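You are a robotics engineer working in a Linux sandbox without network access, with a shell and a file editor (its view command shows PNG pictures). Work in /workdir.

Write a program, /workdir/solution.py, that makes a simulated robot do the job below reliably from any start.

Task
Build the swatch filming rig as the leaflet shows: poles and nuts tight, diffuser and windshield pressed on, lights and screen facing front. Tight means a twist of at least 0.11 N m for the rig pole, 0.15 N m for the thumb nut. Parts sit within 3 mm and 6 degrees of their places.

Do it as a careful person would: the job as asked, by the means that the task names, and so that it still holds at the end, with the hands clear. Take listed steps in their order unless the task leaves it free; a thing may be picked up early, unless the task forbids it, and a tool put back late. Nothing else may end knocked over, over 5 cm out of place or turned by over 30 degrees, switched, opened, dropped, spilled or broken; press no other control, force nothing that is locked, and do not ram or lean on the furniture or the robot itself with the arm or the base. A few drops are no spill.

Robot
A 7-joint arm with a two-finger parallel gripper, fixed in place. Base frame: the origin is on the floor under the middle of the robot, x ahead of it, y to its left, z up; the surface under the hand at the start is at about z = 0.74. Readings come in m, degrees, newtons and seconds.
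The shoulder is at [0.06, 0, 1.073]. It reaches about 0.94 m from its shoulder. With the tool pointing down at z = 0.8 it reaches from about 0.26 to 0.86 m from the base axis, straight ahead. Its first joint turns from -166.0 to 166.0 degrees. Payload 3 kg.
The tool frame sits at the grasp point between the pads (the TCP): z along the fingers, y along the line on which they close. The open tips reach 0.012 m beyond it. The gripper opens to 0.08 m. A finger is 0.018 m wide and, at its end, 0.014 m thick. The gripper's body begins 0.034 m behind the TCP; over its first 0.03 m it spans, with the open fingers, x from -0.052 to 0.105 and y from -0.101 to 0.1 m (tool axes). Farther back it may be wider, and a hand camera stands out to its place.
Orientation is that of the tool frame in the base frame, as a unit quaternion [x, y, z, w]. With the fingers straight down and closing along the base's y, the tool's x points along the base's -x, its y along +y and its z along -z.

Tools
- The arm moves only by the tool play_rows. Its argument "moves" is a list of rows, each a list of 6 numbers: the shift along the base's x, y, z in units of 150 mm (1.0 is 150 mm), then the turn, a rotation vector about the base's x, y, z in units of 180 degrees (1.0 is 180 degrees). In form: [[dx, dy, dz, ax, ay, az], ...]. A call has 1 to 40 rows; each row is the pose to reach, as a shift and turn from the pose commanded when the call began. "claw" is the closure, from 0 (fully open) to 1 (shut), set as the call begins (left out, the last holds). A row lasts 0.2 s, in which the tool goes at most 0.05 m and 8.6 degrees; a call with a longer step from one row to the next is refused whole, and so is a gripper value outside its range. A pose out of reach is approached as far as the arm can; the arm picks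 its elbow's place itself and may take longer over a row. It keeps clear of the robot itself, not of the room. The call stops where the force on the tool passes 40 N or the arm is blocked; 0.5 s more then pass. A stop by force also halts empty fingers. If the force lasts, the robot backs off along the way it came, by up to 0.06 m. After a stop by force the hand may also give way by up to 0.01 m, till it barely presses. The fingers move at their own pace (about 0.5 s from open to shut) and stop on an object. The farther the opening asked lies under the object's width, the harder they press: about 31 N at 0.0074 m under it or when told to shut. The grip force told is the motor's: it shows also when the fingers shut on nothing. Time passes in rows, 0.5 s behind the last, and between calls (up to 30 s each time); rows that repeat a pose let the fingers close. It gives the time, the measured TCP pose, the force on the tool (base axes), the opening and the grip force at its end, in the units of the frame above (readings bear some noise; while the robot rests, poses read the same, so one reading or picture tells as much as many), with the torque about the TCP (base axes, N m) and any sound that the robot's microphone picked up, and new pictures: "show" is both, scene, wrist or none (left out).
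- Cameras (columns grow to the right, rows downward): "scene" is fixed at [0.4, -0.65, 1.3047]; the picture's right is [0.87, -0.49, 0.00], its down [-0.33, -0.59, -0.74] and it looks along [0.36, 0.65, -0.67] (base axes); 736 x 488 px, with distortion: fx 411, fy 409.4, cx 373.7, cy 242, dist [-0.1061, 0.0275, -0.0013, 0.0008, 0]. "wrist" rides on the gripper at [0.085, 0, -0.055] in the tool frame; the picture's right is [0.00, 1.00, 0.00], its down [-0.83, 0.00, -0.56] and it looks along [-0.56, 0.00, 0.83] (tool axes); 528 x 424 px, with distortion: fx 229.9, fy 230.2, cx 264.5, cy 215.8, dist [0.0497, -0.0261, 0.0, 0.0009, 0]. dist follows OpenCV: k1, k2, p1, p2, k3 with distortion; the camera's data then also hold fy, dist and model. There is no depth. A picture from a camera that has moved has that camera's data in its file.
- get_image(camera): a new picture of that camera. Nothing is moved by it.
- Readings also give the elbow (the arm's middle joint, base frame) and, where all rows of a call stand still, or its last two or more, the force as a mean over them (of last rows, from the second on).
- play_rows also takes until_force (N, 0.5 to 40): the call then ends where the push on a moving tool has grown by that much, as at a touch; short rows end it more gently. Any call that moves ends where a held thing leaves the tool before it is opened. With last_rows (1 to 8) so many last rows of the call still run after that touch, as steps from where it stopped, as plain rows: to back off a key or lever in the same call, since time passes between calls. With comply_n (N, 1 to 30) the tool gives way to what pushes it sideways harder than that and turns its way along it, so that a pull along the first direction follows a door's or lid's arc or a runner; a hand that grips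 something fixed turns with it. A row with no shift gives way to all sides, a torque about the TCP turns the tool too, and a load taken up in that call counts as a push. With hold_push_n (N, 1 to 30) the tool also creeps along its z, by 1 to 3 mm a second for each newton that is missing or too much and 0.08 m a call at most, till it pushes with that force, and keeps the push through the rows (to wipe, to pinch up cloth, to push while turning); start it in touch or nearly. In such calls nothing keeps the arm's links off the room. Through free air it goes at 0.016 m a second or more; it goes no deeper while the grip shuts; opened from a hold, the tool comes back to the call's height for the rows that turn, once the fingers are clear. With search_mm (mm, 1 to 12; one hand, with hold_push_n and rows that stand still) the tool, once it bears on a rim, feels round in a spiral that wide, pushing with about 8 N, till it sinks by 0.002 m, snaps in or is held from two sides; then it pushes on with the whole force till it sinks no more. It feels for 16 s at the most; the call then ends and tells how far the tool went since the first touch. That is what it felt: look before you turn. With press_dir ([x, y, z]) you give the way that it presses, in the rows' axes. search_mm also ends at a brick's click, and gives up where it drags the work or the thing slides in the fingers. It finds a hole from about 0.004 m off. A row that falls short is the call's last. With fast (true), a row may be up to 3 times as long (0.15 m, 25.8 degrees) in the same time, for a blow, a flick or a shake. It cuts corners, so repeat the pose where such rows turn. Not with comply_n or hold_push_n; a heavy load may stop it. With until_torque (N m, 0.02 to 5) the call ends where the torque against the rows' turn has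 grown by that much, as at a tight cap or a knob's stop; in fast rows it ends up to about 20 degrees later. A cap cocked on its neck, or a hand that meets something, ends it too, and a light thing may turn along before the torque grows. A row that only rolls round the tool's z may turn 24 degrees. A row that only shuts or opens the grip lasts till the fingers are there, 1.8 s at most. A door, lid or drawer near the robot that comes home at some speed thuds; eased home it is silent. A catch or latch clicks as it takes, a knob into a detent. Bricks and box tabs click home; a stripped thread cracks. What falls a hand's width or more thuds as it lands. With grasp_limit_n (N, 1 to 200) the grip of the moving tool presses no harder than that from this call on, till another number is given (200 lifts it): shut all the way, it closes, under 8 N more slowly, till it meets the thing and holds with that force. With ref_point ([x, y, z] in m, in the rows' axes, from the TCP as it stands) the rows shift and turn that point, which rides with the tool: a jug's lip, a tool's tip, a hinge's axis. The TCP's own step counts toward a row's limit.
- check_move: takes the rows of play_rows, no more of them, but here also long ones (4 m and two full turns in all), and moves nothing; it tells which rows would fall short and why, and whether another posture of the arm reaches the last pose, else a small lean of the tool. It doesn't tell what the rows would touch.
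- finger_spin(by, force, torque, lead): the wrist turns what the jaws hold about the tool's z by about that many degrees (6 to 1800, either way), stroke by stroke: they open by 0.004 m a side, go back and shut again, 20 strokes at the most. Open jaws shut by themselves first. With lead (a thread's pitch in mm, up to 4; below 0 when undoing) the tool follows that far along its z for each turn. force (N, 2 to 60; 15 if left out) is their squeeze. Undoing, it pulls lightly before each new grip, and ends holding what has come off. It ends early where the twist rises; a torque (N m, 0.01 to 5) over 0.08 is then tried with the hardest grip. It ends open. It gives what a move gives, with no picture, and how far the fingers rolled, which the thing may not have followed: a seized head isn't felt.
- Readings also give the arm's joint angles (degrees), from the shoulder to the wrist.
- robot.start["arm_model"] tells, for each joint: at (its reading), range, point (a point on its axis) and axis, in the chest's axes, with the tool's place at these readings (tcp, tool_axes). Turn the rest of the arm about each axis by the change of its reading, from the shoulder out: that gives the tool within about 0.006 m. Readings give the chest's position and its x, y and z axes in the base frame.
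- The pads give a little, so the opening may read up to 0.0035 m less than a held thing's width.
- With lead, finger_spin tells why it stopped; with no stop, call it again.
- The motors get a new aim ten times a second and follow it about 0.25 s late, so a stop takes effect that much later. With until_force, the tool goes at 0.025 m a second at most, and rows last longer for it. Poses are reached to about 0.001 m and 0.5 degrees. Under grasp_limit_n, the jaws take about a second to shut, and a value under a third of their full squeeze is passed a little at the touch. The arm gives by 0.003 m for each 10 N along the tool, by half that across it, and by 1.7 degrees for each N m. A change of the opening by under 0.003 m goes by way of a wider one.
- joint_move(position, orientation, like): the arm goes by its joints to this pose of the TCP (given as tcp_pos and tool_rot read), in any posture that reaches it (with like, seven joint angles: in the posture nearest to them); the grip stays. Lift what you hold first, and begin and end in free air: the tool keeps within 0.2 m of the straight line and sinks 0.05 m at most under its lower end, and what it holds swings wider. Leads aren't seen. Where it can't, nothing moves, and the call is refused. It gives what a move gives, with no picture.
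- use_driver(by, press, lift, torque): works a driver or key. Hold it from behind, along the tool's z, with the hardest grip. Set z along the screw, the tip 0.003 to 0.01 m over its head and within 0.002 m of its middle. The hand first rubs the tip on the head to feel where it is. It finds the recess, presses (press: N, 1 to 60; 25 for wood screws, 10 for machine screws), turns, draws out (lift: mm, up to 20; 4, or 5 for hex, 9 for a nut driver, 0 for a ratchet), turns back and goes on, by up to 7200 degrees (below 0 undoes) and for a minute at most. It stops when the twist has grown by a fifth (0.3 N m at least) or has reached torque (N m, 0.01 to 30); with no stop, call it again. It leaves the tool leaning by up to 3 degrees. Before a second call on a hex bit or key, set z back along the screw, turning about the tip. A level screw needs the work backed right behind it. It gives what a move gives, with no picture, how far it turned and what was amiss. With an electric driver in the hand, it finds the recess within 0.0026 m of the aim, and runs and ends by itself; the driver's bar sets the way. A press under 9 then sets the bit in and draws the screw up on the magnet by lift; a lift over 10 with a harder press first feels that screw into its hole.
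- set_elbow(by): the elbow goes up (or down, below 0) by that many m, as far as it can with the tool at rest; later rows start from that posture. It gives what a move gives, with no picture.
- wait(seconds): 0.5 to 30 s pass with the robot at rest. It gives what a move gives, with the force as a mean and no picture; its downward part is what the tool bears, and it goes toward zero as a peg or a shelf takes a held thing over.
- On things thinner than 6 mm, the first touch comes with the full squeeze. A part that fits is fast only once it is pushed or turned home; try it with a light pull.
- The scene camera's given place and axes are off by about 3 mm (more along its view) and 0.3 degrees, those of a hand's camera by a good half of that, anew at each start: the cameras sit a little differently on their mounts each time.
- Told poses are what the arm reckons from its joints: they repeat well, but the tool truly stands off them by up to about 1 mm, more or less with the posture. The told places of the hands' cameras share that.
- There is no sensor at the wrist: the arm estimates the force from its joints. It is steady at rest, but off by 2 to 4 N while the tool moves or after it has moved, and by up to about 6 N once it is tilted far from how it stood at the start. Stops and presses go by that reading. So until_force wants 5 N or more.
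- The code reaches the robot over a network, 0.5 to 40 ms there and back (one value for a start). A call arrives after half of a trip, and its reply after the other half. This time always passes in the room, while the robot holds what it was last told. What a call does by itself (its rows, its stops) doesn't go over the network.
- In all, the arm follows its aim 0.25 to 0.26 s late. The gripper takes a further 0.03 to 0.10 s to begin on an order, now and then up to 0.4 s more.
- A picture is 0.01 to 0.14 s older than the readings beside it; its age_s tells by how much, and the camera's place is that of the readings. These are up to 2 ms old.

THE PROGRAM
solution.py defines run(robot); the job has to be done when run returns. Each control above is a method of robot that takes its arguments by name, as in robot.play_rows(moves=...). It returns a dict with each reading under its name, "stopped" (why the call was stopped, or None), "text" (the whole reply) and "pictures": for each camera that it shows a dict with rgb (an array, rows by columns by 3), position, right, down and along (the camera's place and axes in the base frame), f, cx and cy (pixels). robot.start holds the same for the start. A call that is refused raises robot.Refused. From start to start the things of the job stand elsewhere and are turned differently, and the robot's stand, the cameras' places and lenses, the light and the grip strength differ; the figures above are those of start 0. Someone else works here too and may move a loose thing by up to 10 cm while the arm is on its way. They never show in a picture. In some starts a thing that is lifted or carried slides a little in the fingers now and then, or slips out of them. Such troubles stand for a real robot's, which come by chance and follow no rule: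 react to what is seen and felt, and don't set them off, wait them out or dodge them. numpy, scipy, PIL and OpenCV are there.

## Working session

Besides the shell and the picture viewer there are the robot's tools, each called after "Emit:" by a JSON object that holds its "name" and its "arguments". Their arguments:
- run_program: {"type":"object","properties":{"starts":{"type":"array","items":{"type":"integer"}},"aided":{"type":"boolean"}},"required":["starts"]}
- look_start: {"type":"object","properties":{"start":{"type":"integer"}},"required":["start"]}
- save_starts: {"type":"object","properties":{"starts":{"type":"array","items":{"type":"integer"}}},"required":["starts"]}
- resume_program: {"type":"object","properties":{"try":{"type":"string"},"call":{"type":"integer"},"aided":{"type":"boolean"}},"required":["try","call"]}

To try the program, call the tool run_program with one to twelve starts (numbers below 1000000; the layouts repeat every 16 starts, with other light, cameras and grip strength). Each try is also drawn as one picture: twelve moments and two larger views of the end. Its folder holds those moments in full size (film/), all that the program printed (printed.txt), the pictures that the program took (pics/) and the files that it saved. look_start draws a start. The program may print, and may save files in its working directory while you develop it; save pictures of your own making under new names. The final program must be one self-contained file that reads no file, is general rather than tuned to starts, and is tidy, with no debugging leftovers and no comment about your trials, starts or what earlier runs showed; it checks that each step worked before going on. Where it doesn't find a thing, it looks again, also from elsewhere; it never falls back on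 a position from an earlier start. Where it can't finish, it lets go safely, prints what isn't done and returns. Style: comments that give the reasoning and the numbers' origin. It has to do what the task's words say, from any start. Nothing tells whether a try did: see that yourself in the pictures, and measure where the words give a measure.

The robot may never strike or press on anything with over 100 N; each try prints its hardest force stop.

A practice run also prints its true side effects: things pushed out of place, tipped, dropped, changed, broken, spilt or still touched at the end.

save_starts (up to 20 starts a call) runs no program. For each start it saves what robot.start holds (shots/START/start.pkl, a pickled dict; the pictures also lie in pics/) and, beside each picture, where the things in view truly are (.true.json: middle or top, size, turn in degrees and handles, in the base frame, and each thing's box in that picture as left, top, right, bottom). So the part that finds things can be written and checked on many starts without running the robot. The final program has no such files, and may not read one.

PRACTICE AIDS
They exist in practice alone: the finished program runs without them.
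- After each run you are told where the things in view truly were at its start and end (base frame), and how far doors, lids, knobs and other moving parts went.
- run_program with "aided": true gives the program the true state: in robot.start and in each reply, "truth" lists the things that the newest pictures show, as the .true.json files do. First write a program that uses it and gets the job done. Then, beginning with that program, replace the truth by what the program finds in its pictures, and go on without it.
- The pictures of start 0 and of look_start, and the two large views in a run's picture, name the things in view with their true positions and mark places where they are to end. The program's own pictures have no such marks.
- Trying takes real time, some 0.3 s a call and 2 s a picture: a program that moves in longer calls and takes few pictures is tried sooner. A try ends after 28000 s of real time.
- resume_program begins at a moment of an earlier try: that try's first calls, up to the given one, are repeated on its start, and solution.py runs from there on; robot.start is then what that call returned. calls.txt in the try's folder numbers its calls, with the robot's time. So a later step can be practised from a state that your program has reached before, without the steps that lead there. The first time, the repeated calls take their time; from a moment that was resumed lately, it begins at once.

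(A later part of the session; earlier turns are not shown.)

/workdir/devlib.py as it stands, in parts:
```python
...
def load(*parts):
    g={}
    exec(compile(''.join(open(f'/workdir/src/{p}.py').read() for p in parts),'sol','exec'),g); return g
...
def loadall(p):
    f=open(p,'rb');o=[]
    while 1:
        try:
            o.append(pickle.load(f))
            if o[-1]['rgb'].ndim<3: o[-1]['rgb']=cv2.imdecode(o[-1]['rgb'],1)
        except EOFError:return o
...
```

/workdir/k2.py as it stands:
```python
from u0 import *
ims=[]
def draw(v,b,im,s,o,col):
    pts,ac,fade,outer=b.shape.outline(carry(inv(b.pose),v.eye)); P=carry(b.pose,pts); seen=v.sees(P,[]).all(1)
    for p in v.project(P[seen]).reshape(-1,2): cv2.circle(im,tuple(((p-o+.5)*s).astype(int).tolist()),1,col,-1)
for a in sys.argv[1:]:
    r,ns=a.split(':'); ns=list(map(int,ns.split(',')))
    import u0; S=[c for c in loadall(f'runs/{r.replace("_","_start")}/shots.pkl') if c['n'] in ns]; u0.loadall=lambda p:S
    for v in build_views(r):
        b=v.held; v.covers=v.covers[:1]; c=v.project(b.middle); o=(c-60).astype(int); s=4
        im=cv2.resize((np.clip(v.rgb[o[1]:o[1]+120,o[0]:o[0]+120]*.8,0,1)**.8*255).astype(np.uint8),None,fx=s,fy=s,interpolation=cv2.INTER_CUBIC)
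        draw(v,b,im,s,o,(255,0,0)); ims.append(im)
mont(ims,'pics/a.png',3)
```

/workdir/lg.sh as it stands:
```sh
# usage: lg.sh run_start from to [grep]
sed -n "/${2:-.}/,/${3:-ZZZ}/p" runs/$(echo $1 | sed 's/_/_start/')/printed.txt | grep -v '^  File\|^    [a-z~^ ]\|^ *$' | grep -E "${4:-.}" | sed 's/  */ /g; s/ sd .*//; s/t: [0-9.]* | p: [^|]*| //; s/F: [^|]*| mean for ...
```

Emit:
{"name": "run_program", "arguments": {"starts": [104,108,110,127,97,101,103,105], "aided": true}}

```text
start 104: the program ran to its end; ended at 1426 s after 614 calls; force stops 0; side effects: none; picture: runs/042_start104/film.png
truly, at the start (base frame, m): rig foot middle [0.612, -0.039, 0.756], turned -84.0 degrees; cross bar middle [0.727, -0.042, 0.748], turned 94.0 degrees; ring light middle [0.665, 0.165, 0.749], turned -90.0 degrees; microphone middle [0.49, -0.088, 0.774], turned -40.0 degrees; fill light middle [0.626, -0.277, 0.781], turned -92.0 degrees; colour filter middle [0.722, -0.229, 0.769], turned -84.0 degrees; shutter remote middle [0.832, -0.357, 0.765], turned 111.0 degrees; battery pack middle [0.518, -0.446, 0.757], turned 157.0 degrees; phone middle [0.725, -0.379, 0.819], turned -79.0 degrees; rig pole middle [0.531, 0.187, 0.789], turned -99.0 degrees; rig pole middle [0.463, 0.226, 0.789], turned -59.0 degrees; thumb nut middle [0.456, -0.157, 0.747], turned 119.0 degrees; thumb nut middle [0.551, -0.227, 0.747], turned -116.0 degrees; diffuser ring middle [0.65, 0.325, 0.745], turned -87.0 degrees; foam windshield middle [0.506, -0.336, 0.757], turned 69.0 degrees
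truly, at the end (base frame, m): rig foot middle [0.611, -0.038, 0.756], turned -83.0 degrees; cross bar middle [0.641, -0.034, 0.847], turned 97.0 degrees; ring light middle [0.64, -0.034, 0.948], turned -83.0 degrees; microphone middle [0.634, 0.026, 0.877], turned 102.0 degrees; fill light middle [0.647, -0.094, 0.878], turned -83.0 degrees; colour filter middle [0.638, -0.095, 0.901], turned 97.0 degrees; shutter remote middle [0.591, -0.121, 0.773], turned -83.0 degrees; battery pack middle [0.632, -0.037, 0.769], turned -83.0 degrees; phone middle [0.571, -0.043, 0.819], turned -83.0 degrees; rig pole middle [0.63, 0.06, 0.814], turned 78.0 degrees; rig pole middle [0.652, -0.129, 0.814], turned 74.0 degrees; thumb nut middle [0.63, 0.06, 0.863], turned 5.0 degrees; thumb nut middle [0.652, -0.129, 0.863], turned 102.0 degrees; diffuser ring middle [0.628, -0.035, 0.99], turned 97.0 degrees; foam windshield middle [0.634, 0.026, 0.905], turned 137.0 degrees

start 108: the program ran to its end; ended at 1807 s after 942 calls; force stops 1, the hardest at 40 N; side effects: none; picture: runs/042_start108/film.png
truly, at the start (base frame, m): rig foot middle [0.62, 0.491, 0.756], turned -48.0 degrees; cross bar middle [0.454, 0.264, 0.748], turned 141.0 degrees; ring light middle [0.425, 0.587, 0.749], turned -45.0 degrees; microphone middle [0.499, 0.326, 0.774], turned -16.0 degrees; fill light middle [0.706, 0.26, 0.781], turned -47.0 degrees; colour filter middle [0.756, 0.358, 0.769], turned -31.0 degrees; shutter remote middle [0.797, 0.398, 0.765], turned -177.0 degrees; battery pack middle [0.585, 0.34, 0.757], turned -38.0 degrees; phone middle [0.867, 0.251, 0.819], turned -21.0 degrees; rig pole middle [0.291, 0.541, 0.789], turned -29.0 degrees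; rig pole middle [0.237, 0.499, 0.789], turned -75.0 degrees; thumb nut middle [0.596, 0.243, 0.747], turned -34.0 degrees; thumb nut middle [0.639, 0.137, 0.747], turned -10.0 degrees; diffuser ring middle [0.223, 0.662, 0.745], turned 173.0 degrees; foam windshield middle [0.685, 0.107, 0.757], turned -31.0 degrees; parts block middle [0.688, 0.281, 0.749], turned -47.0 degrees
truly, at the end (base frame, m): rig foot middle [0.618, 0.49, 0.756], turned -48.0 degrees; cross bar middle [0.64, 0.511, 0.847], turned -48.0 degrees; ring light middle [0.64, 0.51, 0.948], turned -47.0 degrees; microphone middle [0.601, 0.556, 0.877], turned 127.0 degrees; fill light middle [0.68, 0.466, 0.878], turned -48.0 degrees; colour filter middle [0.673, 0.46, 0.901], turned -48.0 degrees; shutter remote middle [0.649, 0.411, 0.773], turned 132.0 degrees; battery pack middle [0.633, 0.504, 0.769], turned 131.0 degrees; phone middle [0.588, 0.464, 0.819], turned -49.0 degrees; rig pole middle [0.578, 0.581, 0.814], turned 75.0 degrees; rig pole middle [0.704, 0.439, 0.814], turned -42.0 degrees; thumb nut middle [0.578, 0.581, 0.863], turned 163.0 degrees; thumb nut middle [0.704, 0.439, 0.863], turned -162.0 degrees; diffuser ring middle [0.631, 0.502, 0.99], turned -47.0 degrees; foam windshield middle [0.601, 0.556, 0.905], turned -109.0 degrees

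start 110: the program ran to its end; ended at 1587 s after 736 calls; force stops 0; side effects: none; picture: runs/042_start110/film.png
truly, at the start (base frame, m): rig foot middle [0.457, -0.201, 0.756], turned -123.0 degrees; cross bar middle [0.783, -0.19, 0.748], turned -93.0 degrees; ring light middle [0.694, 0.016, 0.749], turned -87.0 degrees; microphone middle [0.663, -0.186, 0.774], turned -147.0 degrees; fill light middle [0.649, -0.407, 0.781], turned -77.0 degrees; colour filter middle [0.737, -0.384, 0.769], turned -93.0 degrees; shutter remote middle [0.689, -0.608, 0.765], turned 52.0 degrees; battery pack middle [0.706, -0.27, 0.757], turned 66.0 degrees; phone middle [0.702, -0.506, 0.819], turned -91.0 degrees; rig pole middle [0.465, 0.032, 0.789], turned -114.0 degrees; rig pole middle [0.55, 0.163, 0.789], turned -104.0 degrees; thumb nut middle [0.48, -0.376, 0.747], turned -95.0 degrees; thumb nut middle [0.558, -0.462, 0.747], turned -84.0 degrees; diffuser ring middle [0.761, 0.19, 0.745], turned -61.0 degrees; foam windshield middle [0.501, -0.484, 0.757], turned -96.0 degrees
truly, at the end (base frame, m): rig foot middle [0.458, -0.201, 0.756], turned -123.0 degrees; cross bar middle [0.483, -0.217, 0.847], turned 56.0 degrees; ring light middle [0.482, -0.215, 0.948], turned -123.0 degrees; microphone middle [0.516, -0.167, 0.877], turned -31.0 degrees; fill light middle [0.449, -0.266, 0.878], turned -123.0 degrees; colour filter middle [0.44, -0.261, 0.901], turned 57.0 degrees; shutter remote middle [0.389, -0.251, 0.773], turned -123.0 degrees; battery pack middle [0.475, -0.213, 0.769], turned -123.0 degrees; phone middle [0.424, -0.178, 0.819], turned -123.0 degrees; rig pole middle [0.535, -0.138, 0.814], turned 158.0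 degrees; rig pole middle [0.431, -0.297, 0.814], turned -161.0 degrees; thumb nut middle [0.431, -0.297, 0.863], turned 143.0 degrees; thumb nut middle [0.535, -0.138, 0.863], turned 79.0 degrees; diffuser ring middle [0.472, -0.209, 0.99], turned 57.0 degrees; foam windshield middle [0.516, -0.167, 0.905], turned 156.0 degrees

start 127: the program ran to its end; ended at 1576 s after 703 calls; force stops 0; side effects: none; picture: runs/042_start127/film.png
truly, at the start (base frame, m): rig foot middle [0.431, 0.356, 0.756], turned -107.0 degrees; cross bar middle [0.548, 0.472, 0.748], turned -44.0 degrees; ring light middle [0.389, 0.623, 0.749], turned -45.0 degrees; microphone middle [0.557, 0.191, 0.774], turned 176.0 degrees; fill light middle [0.664, 0.289, 0.781], turned -45.0 degrees; colour filter middle [0.661, 0.469, 0.769], turned -56.0 degrees; shutter remote middle [0.799, 0.268, 0.765], turned 105.0 degrees; battery pack middle [0.793, 0.066, 0.757], turned 163.0 degrees; phone middle [0.845, 0.341, 0.819], turned -68.0 degrees; rig pole middle [0.292, 0.544, 0.789], turned -22.0 degrees; rig pole middle [0.214, 0.479, 0.789], turned -39.0 degrees; thumb nut middle [0.573, 0.299, 0.747], turned -172.0 degrees; thumb nut middle [0.501, 0.227, 0.747], turned -79.0 degrees; diffuser ring middle [0.318, 0.824, 0.745], turned 97.0 degrees; foam windshield middle [0.752, 0.246, 0.757], turned -65.0 degrees; parts block middle [0.645, 0.31, 0.749], turned -45.0 degrees
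truly, at the end (base frame, m): rig foot middle [0.43, 0.356, 0.756], turned -107.0 degrees; cross bar middle [0.458, 0.347, 0.847], turned -108.0 degrees; ring light middle [0.458, 0.348, 0.948], turned -108.0 degrees; microphone middle [0.477, 0.404, 0.877], turned -109.0 degrees; fill light middle [0.44, 0.291, 0.878], turned -108.0 degrees; colour filter middle [0.43, 0.293, 0.901], turned 73.0 degrees; shutter remote middle [0.377, 0.289, 0.773], turned 72.0 degrees; battery pack middle [0.449, 0.35, 0.769], turned -107.0 degrees; phone middle [0.391, 0.368, 0.819], turned -108.0 degrees; rig pole middle [0.487, 0.438, 0.814], turned -126.0 degrees; rig pole middle [0.43, 0.256, 0.814], turned 109.0 degrees; thumb nut middle [0.487, 0.438, 0.863], turned 21.0 degrees; thumb nut middle [0.43, 0.256, 0.863], turned -123.0 degrees; diffuser ring middle [0.446, 0.351, 0.99], turned 72.0 degrees; foam windshield middle [0.477, 0.404, 0.905], turned -7.0 degrees

start 97: the program ran to its end; ended at 5066 s after 3470 calls; force stops 0; side effects: none; picture: runs/042_start97/film.png
truly, at the start (base frame, m): rig foot middle [0.599, -0.084, 0.756], turned -89.0 degrees; cross bar middle [0.731, -0.121, 0.748], turned -86.0 degrees; ring light middle [0.665, 0.115, 0.749], turned -90.0 degrees; microphone middle [0.533, -0.49, 0.774], turned -82.0 degrees; fill light middle [0.634, -0.303, 0.781], turned -90.0 degrees; colour filter middle [0.73, -0.291, 0.769], turned -88.0 degrees; shutter remote middle [0.784, -0.25, 0.765], turned 83.0 degrees; battery pack middle [0.722, -0.557, 0.757], turned -176.0 degrees; phone middle [0.749, -0.398, 0.819], turned -89.0 degrees; rig pole middle [0.434, 0.168, 0.789], turned -68.0 degrees; rig pole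 middle [0.524, 0.274, 0.789], turned -66.0 degrees; thumb nut middle [0.439, -0.257, 0.747], turned -107.0 degrees; thumb nut middle [0.534, -0.243, 0.747], turned -77.0 degrees; diffuser ring middle [0.728, 0.281, 0.745], turned 23.0 degrees; foam windshield middle [0.671, -0.377, 0.757], turned -133.0 degrees; parts block middle [0.635, -0.275, 0.749], turned -90.0 degrees
truly, at the end (base frame, m): rig foot middle [0.598, -0.083, 0.756], turned -90.0 degrees; cross bar middle [0.628, -0.082, 0.847], turned -90.0 degrees; ring light middle [0.665, 0.115, 0.749], turned -90.0 degrees; microphone middle [0.628, -0.022, 0.877], turned 0.0 degrees; fill light middle [0.627, -0.142, 0.878], turned -91.0 degrees; colour filter middle [0.584, -0.285, 0.742], turned -172.0 degrees; shutter remote middle [0.784, -0.25, 0.765], turned 83.0 degrees; battery pack middle [0.617, -0.084, 0.769], turned -90.0 degrees; phone middle [0.538, 0.281, 0.813], turned 120.0 degrees; rig pole middle [0.628, -0.178, 0.814], turned 7.0 degrees; rig pole middle [0.628, 0.012, 0.814], turned 56.0 degrees; thumb nut middle [0.628, 0.012, 0.863], turned 91.0 degrees; thumb nut middle [0.628, -0.178, 0.863], turned 87.0 degrees; diffuser ring middle [0.728, 0.281, 0.745], turned 23.0 degrees; foam windshield middle [0.628, -0.022, 0.905], turned -107.0 degrees; parts block middle [0.635, -0.275, 0.749], turned -90.0 degrees

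start 101: the program ran to its end; ended at 1372 s after 615 calls; force stops 0; side effects: none; picture: runs/042_start101/film.png
truly, at the start (base frame, m): rig foot middle [0.459, 0.37, 0.756], turned 80.0 degrees; cross bar middle [0.575, 0.489, 0.748], turned -44.0 degrees; ring light middle [0.415, 0.621, 0.749], turned -45.0 degrees; microphone middle [0.639, 0.493, 0.774], turned 98.0 degrees; fill light middle [0.694, 0.287, 0.781], turned -41.0 degrees; colour filter middle [0.707, 0.382, 0.769], turned -33.0 degrees; shutter remote middle [0.861, 0.223, 0.765], turned -151.0 degrees; battery pack middle [0.56, 0.081, 0.757], turned 30.0 degrees; phone middle [0.793, 0.311, 0.819], turned -38.0 degrees; rig pole middle [0.196, 0.534, 0.789], turned -81.0 degrees; rig pole middle [0.199, 0.691, 0.789], turned -66.0 degrees; thumb nut middle [0.58, 0.247, 0.747], turned -32.0 degrees; thumb nut middle [0.545, 0.207, 0.747], turned 148.0 degrees; diffuser ring middle [0.303, 0.757, 0.745], turned -136.0 degrees; foam windshield middle [0.62, 0.164, 0.757], turned -38.0 degrees; parts block middle [0.674, 0.306, 0.749], turned -41.0 degrees
truly, at the end (base frame, m): rig foot middle [0.459, 0.37, 0.756], turned 80.0 degrees; cross bar middle [0.43, 0.374, 0.847], turned -100.0 degrees; ring light middle [0.431, 0.373, 0.948], turned 80.0 degrees; microphone middle [0.419, 0.315, 0.877], turned 80.0 degrees; fill light middle [0.442, 0.433, 0.878], turned 80.0 degrees; colour filter middle [0.452, 0.431, 0.901], turned 80.0 degrees; shutter remote middle [0.503, 0.444, 0.773], turned 81.0 degrees; battery pack middle [0.44, 0.373, 0.769], turned 80.0 degrees; phone middle [0.499, 0.363, 0.819], turned 81.0 degrees; rig pole middle [0.414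, 0.281, 0.814], turned -59.0 degrees; rig pole middle [0.445, 0.469, 0.814], turned 47.0 degrees; thumb nut middle [0.445, 0.469, 0.863], turned 137.0 degrees; thumb nut middle [0.414, 0.281, 0.863], turned -106.0 degrees; diffuser ring middle [0.443, 0.371, 0.99], turned -100.0 degrees; foam windshield middle [0.419, 0.315, 0.905], turned 101.0 degrees

start 103: the program ran to its end; ended at 1047 s after 397 calls; force stops 0; side effects: none; picture: runs/042_start103/film.png
truly, at the start (base frame, m): rig foot middle [0.445, 0.379, 0.756], turned 82.0 degrees; cross bar middle [0.617, 0.5, 0.748], turned -59.0 degrees; ring light middle [0.416, 0.643, 0.749], turned -45.0 degrees; microphone middle [0.607, 0.293, 0.75], turned -46.0 degrees; fill light middle [0.693, 0.303, 0.781], turned -40.0 degrees; colour filter middle [0.721, 0.379, 0.769], turned -52.0 degrees; shutter remote middle [0.894, 0.23, 0.765], turned 178.0 degrees; battery pack middle [0.555, 0.177, 0.757], turned -55.0 degrees; phone middle [0.826, 0.331, 0.819], turned -49.0 degrees; rig pole middle [0.178, 0.498, 0.789], turned -11.0 degrees; rig pole middle [0.292, 0.524, 0.789], turned -22.0 degrees; thumb nut middle [0.61, 0.263, 0.747], turned -34.0 degrees; thumb nut middle [0.664, 0.226, 0.747], turned -74.0 degrees; diffuser ring middle [0.328, 0.787, 0.745], turned -7.0 degrees; foam windshield middle [0.722, 0.196, 0.757], turned -46.0 degrees; parts block middle [0.672, 0.321, 0.749], turned -40.0 degrees
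truly, at the end (base frame, m): rig foot middle [0.444, 0.379, 0.756], turned 82.0 degrees; cross bar middle [0.415, 0.383, 0.847], turned 81.0 degrees; ring light middle [0.416, 0.643, 0.749], turned -45.0 degrees; microphone middle [0.406, 0.323, 0.877], turned 79.0 degrees; fill light middle [0.425, 0.442, 0.878], turned 81.0 degrees; colour filter middle [0.721, 0.379, 0.769], turned -52.0 degrees; shutter remote middle [0.894, 0.23, 0.765], turned 178.0 degrees; battery pack middle [0.425, 0.382, 0.769], turned 81.0 degrees; phone middle [0.826, 0.331, 0.819], turned -49.0 degrees; rig pole middle [0.428, 0.477, 0.814], turned -104.0 degrees; rig pole middle [0.401, 0.289, 0.814], turned 155.0 degrees; thumb nut middle [0.428, 0.477, 0.863], turned 108.0 degrees; thumb nut middle [0.401, 0.289, 0.863], turned 153.0 degrees; diffuser ring middle [0.328, 0.787, 0.745], turned -7.0 degrees; foam windshield middle [0.722, 0.196, 0.757], turned -46.0 degrees; parts block middle [0.672, 0.321, 0.749], turned -40.0 degrees

start 105: the program ran to its end; ended at 2092 s after 935 calls; force stops 0; side effects: none; picture: runs/042_start105/film.png
truly, at the start (base frame, m): rig foot middle [0.576, 0.375, 0.756], turned -48.0 degrees; cross bar middle [0.665, 0.47, 0.748], turned -42.0 degrees; ring light middle [0.468, 0.573, 0.749], turned -40.0 degrees; microphone middle [0.413, 0.268, 0.774], turned 116.0 degrees; fill light middle [0.751, 0.236, 0.781], turned -38.0 degrees; colour filter middle [0.785, 0.334, 0.769], turned -21.0 degrees; shutter remote middle [0.772, 0.042, 0.765], turned -163.0 degrees; battery pack middle [0.497, 0.189, 0.757], turned -75.0 degrees; phone middle [0.934, 0.269, 0.819], turned -54.0 degrees; rig pole middle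 [0.262, 0.5, 0.789], turned -78.0 degrees; rig pole middle [0.329, 0.438, 0.789], turned -75.0 degrees; thumb nut middle [0.558, 0.156, 0.747], turned -51.0 degrees; thumb nut middle [0.7, 0.193, 0.747], turned -65.0 degrees; diffuser ring middle [0.328, 0.639, 0.745], turned 45.0 degrees; foam windshield middle [0.822, 0.178, 0.757], turned -87.0 degrees
truly, at the end (base frame, m): rig foot middle [0.576, 0.375, 0.756], turned -48.0 degrees; cross bar middle [0.598, 0.397, 0.847], turned 132.0 degrees; ring light middle [0.597, 0.396, 0.948], turned -48.0 degrees; microphone middle [0.558, 0.442, 0.877], turned -43.0 degrees; fill light middle [0.637, 0.352, 0.878], turned -48.0 degrees; colour filter middle [0.631, 0.345, 0.901], turned 132.0 degrees; shutter remote middle [0.607, 0.296, 0.773], turned 133.0 degrees; battery pack middle [0.592, 0.389, 0.769], turned -48.0 degrees; phone middle [0.546, 0.348, 0.819], turned -48.0 degrees; rig pole middle [0.662, 0.325, 0.814], turned -108.0 degrees; rig pole middle [0.535, 0.466, 0.814], turned 162.0 degrees; thumb nut middle [0.535, 0.466, 0.863], turned -37.0 degrees; thumb nut middle [0.662, 0.325, 0.863], turned -130.0 degrees; diffuser ring middle [0.588, 0.388, 0.99], turned -48.0 degrees; foam windshield middle [0.558, 0.442, 0.905], turned -46.0 degrees
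```

```bash
cd /workdir; cat > sm.sh <<'E'
r=$1; shift; for s in "$@"; do echo -n "== $s: "; sh lg.sh ${r}_$s . ZZZ "Trying|RECOVER|DONE|Error|Trouble|REFUSED|Interr|thud|passed|blocked" 100 | sed 's/joint_move REFUSED.*/REF/; s/play_rows.*stops so far/stop/; s/ as it was thought to stand//' | tr '\n' ';' | sed 's/Trying again: the //g; s/.;RECOVER//g' | cut -c1-900; echo; done
E
sh sm.sh 042 104 108 110 127 97 101 103 105; grep -v '^ *$' runs/042_start103/printed.txt | tail -22 | cut -c1-170; cat cov2.txt | tr ' ' '\n' | grep -c '!!'
```

```text
== 104: DONE 614 04:11:28;

== 108:  ! 313 stop: 1, the hardest at 40 N | row 4: t;arm fell short (row 4: the force on the tool passed its limit at 40 N (the readin 314; ! 586 REF;phone didn't go in 713;phone didn't go in 854;DONE 942 04:19:53;

== 110: phone can't be placed as it is held 587;DONE 736 04:14:34;

== 127: diffuser ring slipped out of the grip 498;arm fell short (the held thing left the tool; the commanded pose is now the measu 499;diffuser ring slipped out of the grip 538;arm fell short (the held thing left the tool; the commanded pose is now the measu 539;DONE 703 04:12:54;

== 97: hand can't get at the battery pack or its place 134;battery pack slipped out of the grip 190; ! 226 REF; ! 229 REF; ! 231 REF;colour filter didn't go in 493; ! 494 joint_move F: [0.0, 0.7, 0.0] | gap: 0.0 | heard: thud;colour filter slipped out of the grip 494;arm fell short (the held thing left the tool; the commanded pose is now the measu 495;<run_path>.Trouble: the work doesn't get on;

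== 101: thumb nut doesn't show 231;DONE 615 04:10:30;

== 103: battery pack doesn't show 55; ! 369 REF; ! 370 REF; ! 371 REF; ! 373 REF;arm fell short (None) 373; ! 374 REF; ! 375 REF; ! 376 REF; ! 377 REF;arm fell short (None) 377; ! 378 REF; ! 379 REF; ! 380 REF; ! 381 REF;arm fell short (None) 381; ! 382 REF; ! 383 REF; ! 384 REF; ! 385 REF;arm fell short (None) 385; ! 386 REF; ! 387 REF; ! 388 REF; ! 389 REF;arm fell short (None) 389; ! 390 REF; ! 391 REF; ! 392 REF; ! 393 REF;arm fell short (None) 393; ! 394 REF; ! 395 REF; ! 396 REF; ! 397 REF;<run_path>.Trouble: the arm fell short (None);

== 105:  ! 198 joint_move F: [-1.4, 0.4, -2.4] | gap: 0.0 | heard: thud | stopped: the held thing left the t;cross bar slipped out of the grip 198;cross bar is nowhere to be seen 280;colour filter can't be placed as it is held 598; ! 728 joint_move F: [-0.8, -0.8, -1.6] | gap: 0.0 | heard: thud;ring light slipped out of the grip 728;arm fell short (the held thing left the tool; the commanded pose is now the measu 729; ! 764 REF; ! 806 REF; ! 858 REF; ! 899 REF; ! 901 REF; ! 905 REF;DONE 935 04:22:46;

                  ~~~~~~~~~~~~~~~^^^^^^^^^^^^^^^^^^^^^^^^^^^^^^^^
  File "solution.py", line 1683, in look_round
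    self.travel(poses[usable.argmax()], postures[usable.argmax()])
    ~~~~~~~~~~~^^^^^^^^^^^^^^^^^^^^^^^^^^^^^^^^^^^^^^^^^^^^^^^^^^^
  File "solution.py", line 1655, in travel
    self.swing(*stop)
    ~~~~~~~~~~^^^^^^^
  File "solution.py", line 1645, in swing
    self.swing(way[4], (arm.joints + posture) / 2, halvings)
    ~~~~~~~~~~^^^^^^^^^^^^^^^^^^^^^^^^^^^^^^^^^^^^^^^^^^^^^^
  File "solution.py", line 1645, in swing
    self.swing(way[4], (arm.joints + posture) / 2, halvings)
    ~~~~~~~~~~^^^^^^^^^^^^^^^^^^^^^^^^^^^^^^^^^^^^^^^^^^^^^^
  File "solution.py", line 1645, in swing
    self.swing(way[4], (arm.joints + posture) / 2, halvings)
    ~~~~~~~~~~^^^^^^^^^^^^^^^^^^^^^^^^^^^^^^^^^^^^^^^^^^^^^^
  File "solution.py", line 1641, in swing
    self.check(arrived or (halvings and not arm.reply["stopped"]))
    ~~~~~~~~~~^^^^^^^^^^^^^^^^^^^^^^^^^^^^^^^^^^^^^^^^^^^^^^^^^^^^
  File "solution.py", line 1628, in check
    raise Trouble(f"the arm fell short ({self.arm.reply['stopped']})")
<run_path>.Trouble: the arm fell short (None)
2
```

```bash
cd /workdir; grep '!!' cov2.txt; sh lg.sh 042_103 "STEP micro" "RECOVER" "pick|!|left|on rig" 150 | tail -8; python3 - <<'E'
import pickle,numpy as np
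np.set_printoptions(precision=2,suppress=True)
d=pickle.load(open('runs/042_start103/state373.pkl','rb')); print(d['joints'],d['aim'][:3])
from devlib import *
for c in loadall('runs/042_start103/shots.pkl')[-5:]: print(c['n'],c['joints'],c['tool'][:3,3],c['by'])
E
sh lg.sh 042_97 "STEP colour" "ZZZ" " pick|Trying|set true|FIND col|slide|down true" 150 | awk '!/down true/ || n++<4' | head -32
```

```text
3: batt 0.3/0 pole 2.6/0 !!the hand can't get at the left pole or its place 156s
10: batt 0.5/0 pole 0.0/0 pole 0.0/0 bar 2.9/15 nut 0.4/0 nut 0.5/0 fill 0.2/0 micr 0.3/0 filt 3.6/8 wind 0.0/0 ring 13.1/0> ring 8.7/38 !!the hand can't get at the diffuser or its place 138s
 pick microphone 333 cost 7.6 tilt 38 gap 33 [ 8. -0. 36.] [ 36. 42. -4. 109. 131. 11. 42.] None False
 ! 369 joint_move REFUSED it found no way there; nothing moved
 ! 370 joint_move REFUSED it found no way there; nothing moved
 ! 371 joint_move REFUSED it found no way there; nothing moved
 ! 373 joint_move REFUSED it found no way there; nothing moved
[ 151.9   43.9 -103.2  158.9  137.    37.7 -110.8] [[ -0.37  -0.74   0.56 413.13]
 [ -0.46   0.67   0.58 279.39]
 [ -0.81  -0.04  -0.58 967.97]]
357 [ 139.2   37.1  -86.   153.7  148.2   37.3 -120.9] [400.6 316.9 903.2] bring
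361 [ 133.    39.   -80.4  154.   148.9   44.1 -123.8] [401.1 316.6 879.2] note
363 [ 133.    39.   -80.4  154.1  148.9   44.2 -123.8] [401.2 316.5 879.2] note
366 [ 140.7   37.4  -87.9  157.9  146.9   43.1 -123.5] [388.6 300.5 894.5] back_off
368 [ 153.6   37.  -102.4  158.7  137.    37.9 -116.2] [388.5 301.  944.6] back_off
 pick colour filter 442 cost 0.7 tilt 0 gap 15 [ 0. -0. 51.] [ -23. 53. -0. 79. -0. 48. -115.] None False
 slide colour filter 0.37 0.32 / 0.28 0.47 way 9.0 [7.7 0. 0.9] [ 0. -13. 0.]
 slide colour filter 0.41 0.46 / 0.41 0.48 way 5.3 [4.5 0. 0.3] [ 0. -6.9 0. ]
 down true-goal [ 0.81 -0.46 31.79] 90.0 13 ('foot', ([-1.57, -0.11, -0.66]), -90.0, 0)
 down true-goal [-0.19 0.54 31.79] 91.0 15 ('foot', ([-1.57, -0.11, -0.66]), -90.0, 0)
 down true-goal [-1.19 0.54 28.79] 90.0 17 ('foot', ([-1.57, -0.11, -0.66]), -90.0, 0)
 down true-goal [-1.19 -0.46 28.79] 90.0 17 ('foot', ([-1.57, -0.11, -0.66]), -90.0, 0)
Trying again: the colour filter didn't go in.
Trying again: the colour filter slipped out of the grip.
Trying again: the arm fell short (the held thing left the tool; the commanded pose is now the measured one).
 FIND colour filter 4 0.47 (([ 583., -287., 742.]), -172, array([ 0., 1., -0.]), 1)
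 FIND colour filter 8 0.48 (([ 583., -287., 742.]), 8, array([0., 1., 0.]), 1)
 FIND colour filter 12 0.55 (([ 583., -287., 742.]), 7, array([0., 1., 0.]), 1)
 FIND colour filter 14 0.58 (([ 584., -287., 742.]), 8, array([0., 1., 0.]), 1)
 pick foam windshield 528 cost 0.0 tilt 0 gap 40 [ 0. -0. 23.] [ -32. 54. 0. 82. -0. 44. -137.] None False
 slide foam windshield 0.66 0.65 / 0.78 0.79 way 1.2 [-0.8 0. 0.4] [-0. 1.3 0. ]
 pick colour filter 560 cost 42.1 tilt 10 gap 15 [ 0. 17. -12.] [-28. 37. 1. 115. 14. 35. 43.] [ 2.04 -14.86 0. ] False
 pick colour filter 590 cost 42.1 tilt 10 gap 15 [ 0. 17. -12.] [-28. 37. 1. 115. 14. 34. 43.] [ 1.98 -14.87 0. ] False
 pick colour filter 620 cost 42.0 tilt 10 gap 15 [ 0. 17. -12.] [-28. 37. 1. 115. 14. 35. 43.] [ 2.03 -14.86 0. ] False
 pick colour filter 650 cost 42.1 tilt 10 gap 15 [ -0. 16. -12.] [-28. 37. 1. 115. 14. 34. 43.] [ 1.97 -14.87 0. ] False
 pick colour filter 680 cost 42.0 tilt 10 gap 15 [ -0. 17. -12.] [-28. 37. 1. 115. 14. 35. 43.] [ 2.02 -14.86 0. ] False
 pick colour filter 710 cost 42.1 tilt 10 gap 15 [ -0. 16. -12.] [-28. 37. 1. 115. 14. 34. 43.] [ 2. -14.87 0. ] False
 pick colour filter 740 cost 42.1 tilt 10 gap 15 [ -0. 17. -12.] [-28. 37. 1. 115. 14. 35. 43.] [ 2.04 -14.86 0. ] False
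 pick colour filter 770 cost 42.1 tilt 10 gap 15 [ -0. 17. -12.] [-28. 37. 1. 115. 14. 35. 43.] [ 1.99 -14.87 0. ] False
 pick colour filter 800 cost 42.1 tilt 10 gap 15 [ -0. 17. -12.] [-28. 37. 1. 115. 14. 34. 43.] [ 2.02 -14.86 0. ] False
 pick colour filter 830 cost 42.1 tilt 10 gap 15 [ -0. 17. -12.] [-28. 37. 1. 115. 14. 34. 44.] [ 1.91 -14.88 0. ] False
 pick colour filter 860 cost 42.0 tilt 10 gap 15 [ -0. 17. -12.] [-28. 37. 1. 115. 14. 35. 43.] [ 2.02 -14.86 0. ] False
 pick colour filter 890 cost 42.1 tilt 10 gap 15 [ -0. 17. -12.] [-28. 37. 1. 115. 14. 34. 43.] [ 1.96 -14.87 0. ] False
 pick colour filter 920 cost 42.1 tilt 10 gap 15 [ -0. 17. -12.] [-28. 37. 1. 115. 14. 34. 44.] [ 1.92 -14.88 0. ] False
 pick colour filter 950 cost 42.1 tilt 10 gap 15 [ -0. 17. -12.] [-28. 37. 1. 115. 14. 35. 43.] [ 2.02 -14.86 0. ] False
 pick colour filter 980 cost 42.0 tilt 10 gap 15 [ -0. 17. -12.] [-28. 37. 1. 115. 14. 35. 43.] [ 2.01 -14.86 0. ] False
 pick colour filter 1010 cost 42.1 tilt 10 gap 15 [ -0. 17. -12.] [-28. 37. 1. 115. 14. 35. 43.] [ 1.98 -14.87 0. ] False
```

```bash
cd /workdir; sh lg.sh 042_97 "STEP colour" "RECOVER" "held true|slide" 150 | head -8;  sh lg.sh 042_105 "STEP colour" "STEP wind" " pick|held true|slide|Trying|set true" 150 | head -24; sh lg.sh 042_110 "STEP phone" "RECOVER" " pick|held true|slide|Trying|set true" 150 | head -7; grep -h "slide colour" runs/03[78]*/printed.txt runs/042*/printed.txt | cut -c24-90;  python3 k2.py 042_97:456,460,462
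```

```text
 look 456 held true-est [-0.93 0.27 0.21] tilt 0 est 0 gap 2.5
 look 460 held true-est [-1.46 -0.17 0.71] tilt 0 est 0 gap 2.5
 look 462 held true-est [-1.02 -0.5 -0.09] tilt 0 est 0 gap 2.5
 slide colour filter 0.37 0.32 / 0.28 0.47 way 9.0 [7.7 0. 0.9] [ 0. -13. 0.]
 look 466 held true-est [-1.15 0.41 0.67] tilt 13 est 0 gap 2.5
 look 468 held true-est [-0.52 0.35 0.61] tilt 13 est 0 gap 2.5
 slide colour filter 0.41 0.46 / 0.41 0.48 way 5.3 [4.5 0. 0.3] [ 0. -6.9 0. ]
 look 472 held true-est [-1.17 -0.05 0.77] tilt 13 est 0 gap 2.5
 pick colour filter 575 cost 2.4 tilt 7 gap 15 [ 0. -0. 54.] [ 26. 66. -0. 56. -7. 53. -128.] None False
 look 591 held true-est [0.61 0.62 0.5 ] tilt 1 est 0 gap 2.6
 look 595 held true-est [0.15 0.35 0.44] tilt 0 est 0 gap 2.6
 look 597 held true-est [0.35 0.54 0.27] tilt 0 est 0 gap 2.6
 slide colour filter 0.40 0.41 / 0.44 0.62 way 8.4 [ 7.5 -0. 0.2] [ -0. -11. 0.]
Trying again: the colour filter can't be placed as it is held.
 look 601 held true-est [-2.11 0.94 1.04] tilt 11 est 0 gap 2.6
 look 603 held true-est [-2.69 0.49 0.85] tilt 11 est 0 gap 2.6
 slide colour filter 0.56 0.58 / 0.58 0.59 way 1.9 [-1. -0. 0.4] [ 0.1 -0.9 -0. ]
 set true-goal [ 0.82 -2.08 7. ] 60.0 11 ('foot', ([ 1.12, -0.54, -0.6 ]), -48.0, 0)
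 pick colour filter 621 cost 0.7 tilt 0 gap 15 [ 0. 0. 51.] [ 63. 30. -0. 123. -0. 27. 3.] None False
 look 634 held true-est [ 0.61 -0.78 0.44] tilt 1 est 0 gap 2.6
 look 638 held true-est [ 0.9 -0.1 0.75] tilt 0 est 0 gap 2.6
 look 640 held true-est [1.45 0.42 0.35] tilt 0 est 0 gap 2.6
 slide colour filter 0.23 0.23 / 0.46 0.52 way 3.9 [-2.1 -0. -1.2] [-0. 5.1 0. ]
 look 644 held true-est [0.43 0.28 0.75] tilt 0 est 0 gap 2.6
 look 646 held true-est [1.1 0.88 0.75] tilt 0 est 0 gap 2.6
0.31 0.45 0.53 way 8.0 [ 6.7  0.  -1.3] [ 0.1 -8.8 -0. ]
0.21 0.34 0.34 way 0.9 [-0.3 -0.1  0.5] [-0.1  1.2 -0. ]
0.41 0.48 0.54 way 4.8 [3.3 0.  1.3] [-0.  -6.5  0. ]
0.46 0.43 / 0.47 0.57 way 5.9 [5.1 0.  0.6] [ 0.1 -7.6  0.1]
0.30 0.33 / 0.33 0.38 way 3.8 [ 0.3 -0.1 -3.2] [-0.2  1.1 -0.1]
0.31 0.33 / 0.72 0.79 way 0.6 [-0.5  0.1 -0.3] [-0.1  0.2  0. ]
0.43 0.27 / 0.38 0.45 way 15.4 [ 7.6 -0.   8.3] [ -0.1 -16.4   0. ]
0.24 0.28 / 0.64 0.71 way 0.6 [ 0.2 -0.2 -0.4] [ 0.1 -0.4 -0. ]
0.22 0.22 / 0.31 0.31 way 2.8 [ 1.1 -0.  -1.9] [ 0.  -2.7 -0. ]
0.33 0.36 / 0.45 0.51 way 4.3 [ 1.5 -0.  -3.6] [-0.1 -1.2  0. ]
0.30 0.36 / 0.28 0.31 way 21.8 [-7.7 -0.   2. ] [ -0.  -14.2   0. ]
0.34 0.39 / 0.40 0.47 way 3.6 [ 0.3 -0.1 -2.7] [-0.2  1.5 -0.1]
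0.40 0.41 / 0.44 0.62 way 8.4 [ 7.5 -0.   0.2] [ -0. -11.   0.]
0.56 0.58 / 0.58 0.59 way 1.9 [-1.  -0.   0.4] [ 0.1 -0.9 -0. ]
0.23 0.23 / 0.46 0.52 way 3.9 [-2.1 -0.  -1.2] [-0.   5.1  0. ]
0.38 0.28 / 0.30 0.37 way 8.8 [ 5.3 -0.   3.1] [ -0.1 -12.5  -0. ]
0.25 0.30 / 0.20 0.20 way 10.1 [-4.2  0.   2.5] [ 0.  -5.3  0. ]
0.27 0.25 / 0.63 0.72 way 0.9 [-0.4  0.1 -0.1] [-0.1 -0.6  0. ]
0.37 0.32 / 0.28 0.47 way 9.0 [7.7 0.  0.9] [  0. -13.   0.]
0.41 0.46 / 0.41 0.48 way 5.3 [4.5 0.  0.3] [ 0.  -6.9  0. ]
```

View /workdir/pics/a.png

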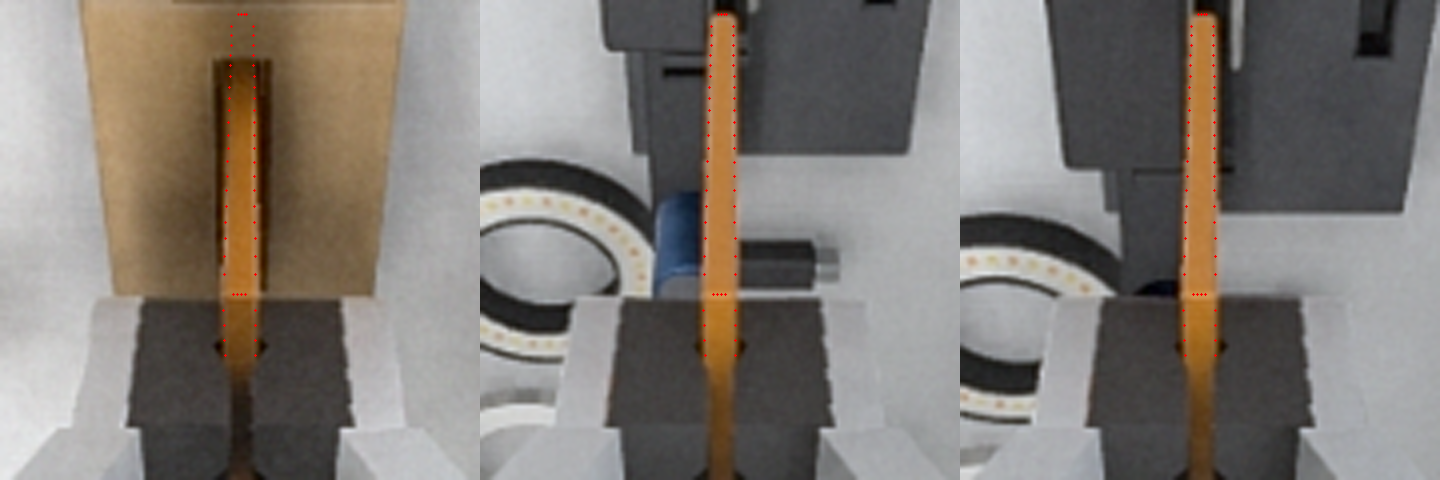

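```bash
cd /workdir; wc src/*.py; cat src/dev1.py; cat mk1.sh; cat ed.py
```

```text
   342   1941  15079 src/a_geom.py
   158   1500  10301 src/b_parts.py
    42    127   2049 src/base0.py
   227   1493  12282 src/c_view.py
   204   1251  10520 src/d_arm.py
    43    169   3277 src/dev0.py
   103    396   6804 src/dev1.py
   350   2775  21226 src/e_plan.py
   314   2324  17865 src/f_find.py
   737   4273  37995 src/g_build.py
  2520  16249 137398 total

import pickle,time,traceback,os
np.set_printoptions(precision=2,suppress=True,linewidth=200)
KINDS={k.name:k for k in list(globals().values()) if isinstance(k,Kind)}
SHAPES={n:k for n,k in list(globals().items()) if isinstance(k,Shape) and n.isupper()}
NAME={id(k):n for n,k in SHAPES.items()}
def brief(r):
    skip=('joint angles','elbow','chest','joints allow','tool_rot','moment','grip_force','tcp_pos','t:')
    return ' | '.join(l[:110] for l in r['text'].split('\n') if not l.startswith(skip)).replace('wrist_force','F').replace('finger_gap','gap').replace('the force on the tool changed by as much as was asked; the commanded pose now lies on the','FORCE')
class Spy:
    def __init__(s,robot): s.r=robot; s.start=robot.start; s.Refused=robot.Refused; s.n=0; s.truth=robot.start.get('truth') or []; s.pic=None
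    def __getattr__(s,n):
        def call(**k):
            s.n+=1
            try: r=getattr(s.r,n)(**k)
            except s.Refused as e: print('   !',s.n,n,'REFUSED',e); raise
            if n=='get_image': s.truth=r.get('truth') or []; s.pic=r['pictures'][k['camera']]
            elif r['stopped'] and 'as was asked' not in r['text'] and n!='finger_spin' or 'heard' in r['text'] or 'reach' in r['text']: print('   !',s.n,n,brief(r))
            return r
        return call
_fit=fit
QUIET=[0]
def fit(bodies,views,*a,**k):
    m=_fit(bodies,views,*a,**k)
    if not QUIET[0]: print('   fit',NAME.get(id(bodies[0].shape)),len(bodies),len(views),m)
    return m
def quiet(f):
    def g(*a,**k):
        QUIET[0]+=1
        try: return f(*a,**k)
        finally: QUIET[0]-=1
    return g
slide_in_hand=quiet(slide_in_hand); settle=quiet(settle); Builder.lean_on_rig=quiet(Builder.lean_on_rig)
_find=Search.find
def find(s,kind,others,props):
    QUIET[0]+=1; r,f=_find(s,kind,others,props); QUIET[0]-=1; print('  FIND',kind.name,len(s.views),'%.2f'%r,f and (f[0].middle.round(),round(bearing(f[0].pose[:3,0])),f[0].pose[2,:3].round(2),len(f))); return r,f
Search.find=find
class Dev(Builder):
    last={}
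    def look(s):
        v=super().look(); c=dict(s.robot.pic); c.update(n=s.robot.n,joints=s.arm.joints,tool=s.arm.pose,gap=s.arm.gap,truth=s.robot.truth,mount=s.mount.told@s.mount.error,told=s.mount.told,held=s.held and (NAME[id(s.held.shape)],s.held.pose),bodies=[(NAME[id(b.shape)],b.pose) for b in s.bodies()],by=traceback.extract_stack()[-2].name)
        c['rgb']=cv2.imencode('.png',np.ascontiguousarray(c['rgb']))[1]; pickle.dump(c,open('shots.pkl','ab'))
        if s.held:
            b=Body(s.held.shape,s.arm.pose@s.held.pose); t=s.near(b)
            if t: print('   look',s.robot.n,'held true-est',(1000*np.array(t['centre'])-b.middle)@s.arm.pose[:3,:3],'tilt',t['tilt'],'est %.0f'%angle(b.pose[:3,2],Z),'gap %.1f'%s.arm.gap)
        for t in s.robot.truth:
            L=s.last.setdefault(t['name'],[]); p=1000*np.array(t['centre'])
            if not(s.held and s.held.shape.name==t['name']) and min([norm(p-q) for q in L]+[norm(p-b.middle) for n,b in s.rig.items() if n!='foot']+[99])>8:
                if len(L)>=1+(t['name'] in('rig pole','thumb nut')): print('  TRUE MOVE',s.robot.n,t['name'],L[-1],p,t['tilt'],'tcp',s.arm.pose[:3,3].round())
                L.append(p)
        return v
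    def near(s,b):
        T=[t for t in s.robot.truth if t['name']==b.shape.name]
        return min(T,key=lambda t:norm(1000*np.array(t['centre'])-b.middle)) if T else None
    def note(s,tag,goal):
        if tag=='slid': return
        if tag=='on': return print('   on rig',s.robot.n,goal[0],np.array(goal[1]),goal[2])
        if tag=='peg':
            t=s.near(goal)
            if t:
                print('   peg',s.robot.n,'true',t['yaw']%90,'est %.0f'%(bearing(goal.pose[:3,0])%90))
            return
        if s.held: s.kind=s.held.shape; print('  ',tag,s.robot.n,*difference(goal,s.arm.pose@s.held.pose),brief(s.arm.reply))
        if tag=='down' and s.robot.truth: s.look()
        if tag!='spin':
            b=Body(s.kind,goal); t=s.near(b); f=s.near(s.foot); R=s.foot.pose[:3,:3]
            if t: print('  ',tag,'true-goal',(1000*np.array(t['centre'])-b.middle)@R,t['yaw'],t['tilt'],f and ('foot',(1000*np.array(f['centre'])-s.foot.middle)@R,f['yaw'],f['tilt']))
    def confirm(s,part,view):
        sh=np.mgrid[-4:5:2,-4:5:2,:1].reshape(3,-1).T
        print('   confirm',s.robot.n,*['%s%s=%.0f'%('*'*(b is part),NAME[id(b.shape)][:5].lower(),100*rate(b,[view],s.bodies(),sh).max()) for b in [s.foot,*s.loose] if s.in_plain_view(b,view,400)])
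        super().confirm(part,view)
    def approach(s,part,plan):
        T=part.pose@plan.tool; print(' pick',part.shape.name,s.robot.n,'cost %.1f tilt %.0f gap %.0f'%(plan.cost,angle(T[:3,2],-Z),plan.gap),plan.tool[:3,3].round(),plan.posture.round(),plan.way,plan.target is not None and plan.target[:3,3].round())
        super().approach(part,plan)
    def advance(s,steps):
        s.save(); print('STEP',steps[0].name,s.robot.n,s.arm.reply['t'],time.ctime()[11:19],flush=True)
        if steps[0].name==STOP: raise KeyboardInterrupt
        super().advance(steps)
    troubles=0
    def recover(s):
        s.save(); print('RECOVER',s.robot.n); s.troubles+=1
        if s.troubles>PATIENCE: raise KeyboardInterrupt
        super().recover()
    def save(s):
        def e(b): return b and (NAME[id(b.shape)],b.pose)
        pickle.dump(dict(n=s.robot.n,told=s.mount.told,error=s.mount.error,rig={n:e(b) for n,b in s.rig.items()},seats=s.seats,loose=list(map(e,s.loose)),fix=list(map(e,s.fixtures)),held=e(s.held),width=s.width,borders=s.borders,clutter=s.clutter,aim=s.arm.aim,hanging=s.hanging,joints=s.arm.joints,kin=s.kinematics.__dict__),open('state%d.pkl'%s.robot.n,'wb'))
    def restore(s,p):
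        def e(x): return x and Body(SHAPES[x[0]],x[1])
        d=pickle.load(open(p,'rb')); s.robot.n=d['n']; s.mount.told,s.mount.error=d['told'],d['error']; s.arm.aim=d['aim']; s.kinematics.__dict__=d['kin']
        s.rig={n:e(x) for n,x in d['rig'].items()}; s.seats=d['seats']; s.loose=list(map(e,d['loose'])); s.fixtures=list(map(e,d['fix'])); s.borders,s.clutter,s.held,s.width=d['borders'],d['clutter'],e(d['held']),d['width']; s.surveyed=True; s.hanging=d.get('hanging',False)
def run(robot):
    robot=Spy(robot)
    if RESUME: robot.start={**pickle.load(open('/workdir/shots/0/start.pkl','rb')),**{k:v for k,v in robot.start.items() if k!='pictures'}}
    b=Dev(robot)
    try:
        b.restore(RESUME) if RESUME else b.survey()
        b.save(); print('mount',b.mount.error[:3,3],rotvec(b.mount.error),len(b.clutter),robot.n,time.ctime()[11:19])
        HOOK(b)
        b.build()
        b.save(); print('DONE',robot.n,time.ctime()[11:19])
    except BaseException: print(traceback.format_exc())
    print(' '*2500)
PATIENCE=4; RESUME=None; STOP=None; CHEAT=False; HOOK=lambda b:None
cat src/a_geom.py src/b_parts.py src/c_view.py src/d_arm.py src/e_plan.py src/f_find.py src/g_build.py src/dev1.py - > solution.py
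def sub(p,*pairs):
    p='/workdir/src/'+p+'.py'; s=open(p).read()
    for a,b in zip(pairs[::2],pairs[1::2]):
        if isinstance(a,tuple):
            i=s.index(a[0]); j=s.index(a[1],i) if a[1] else len(s); s=s[:i]+b+s[j:]
        else:
            assert s.count(a)==1,(p,a,s.count(a)); s=s.replace(a,b)
    open(p,'w').write(s)
```

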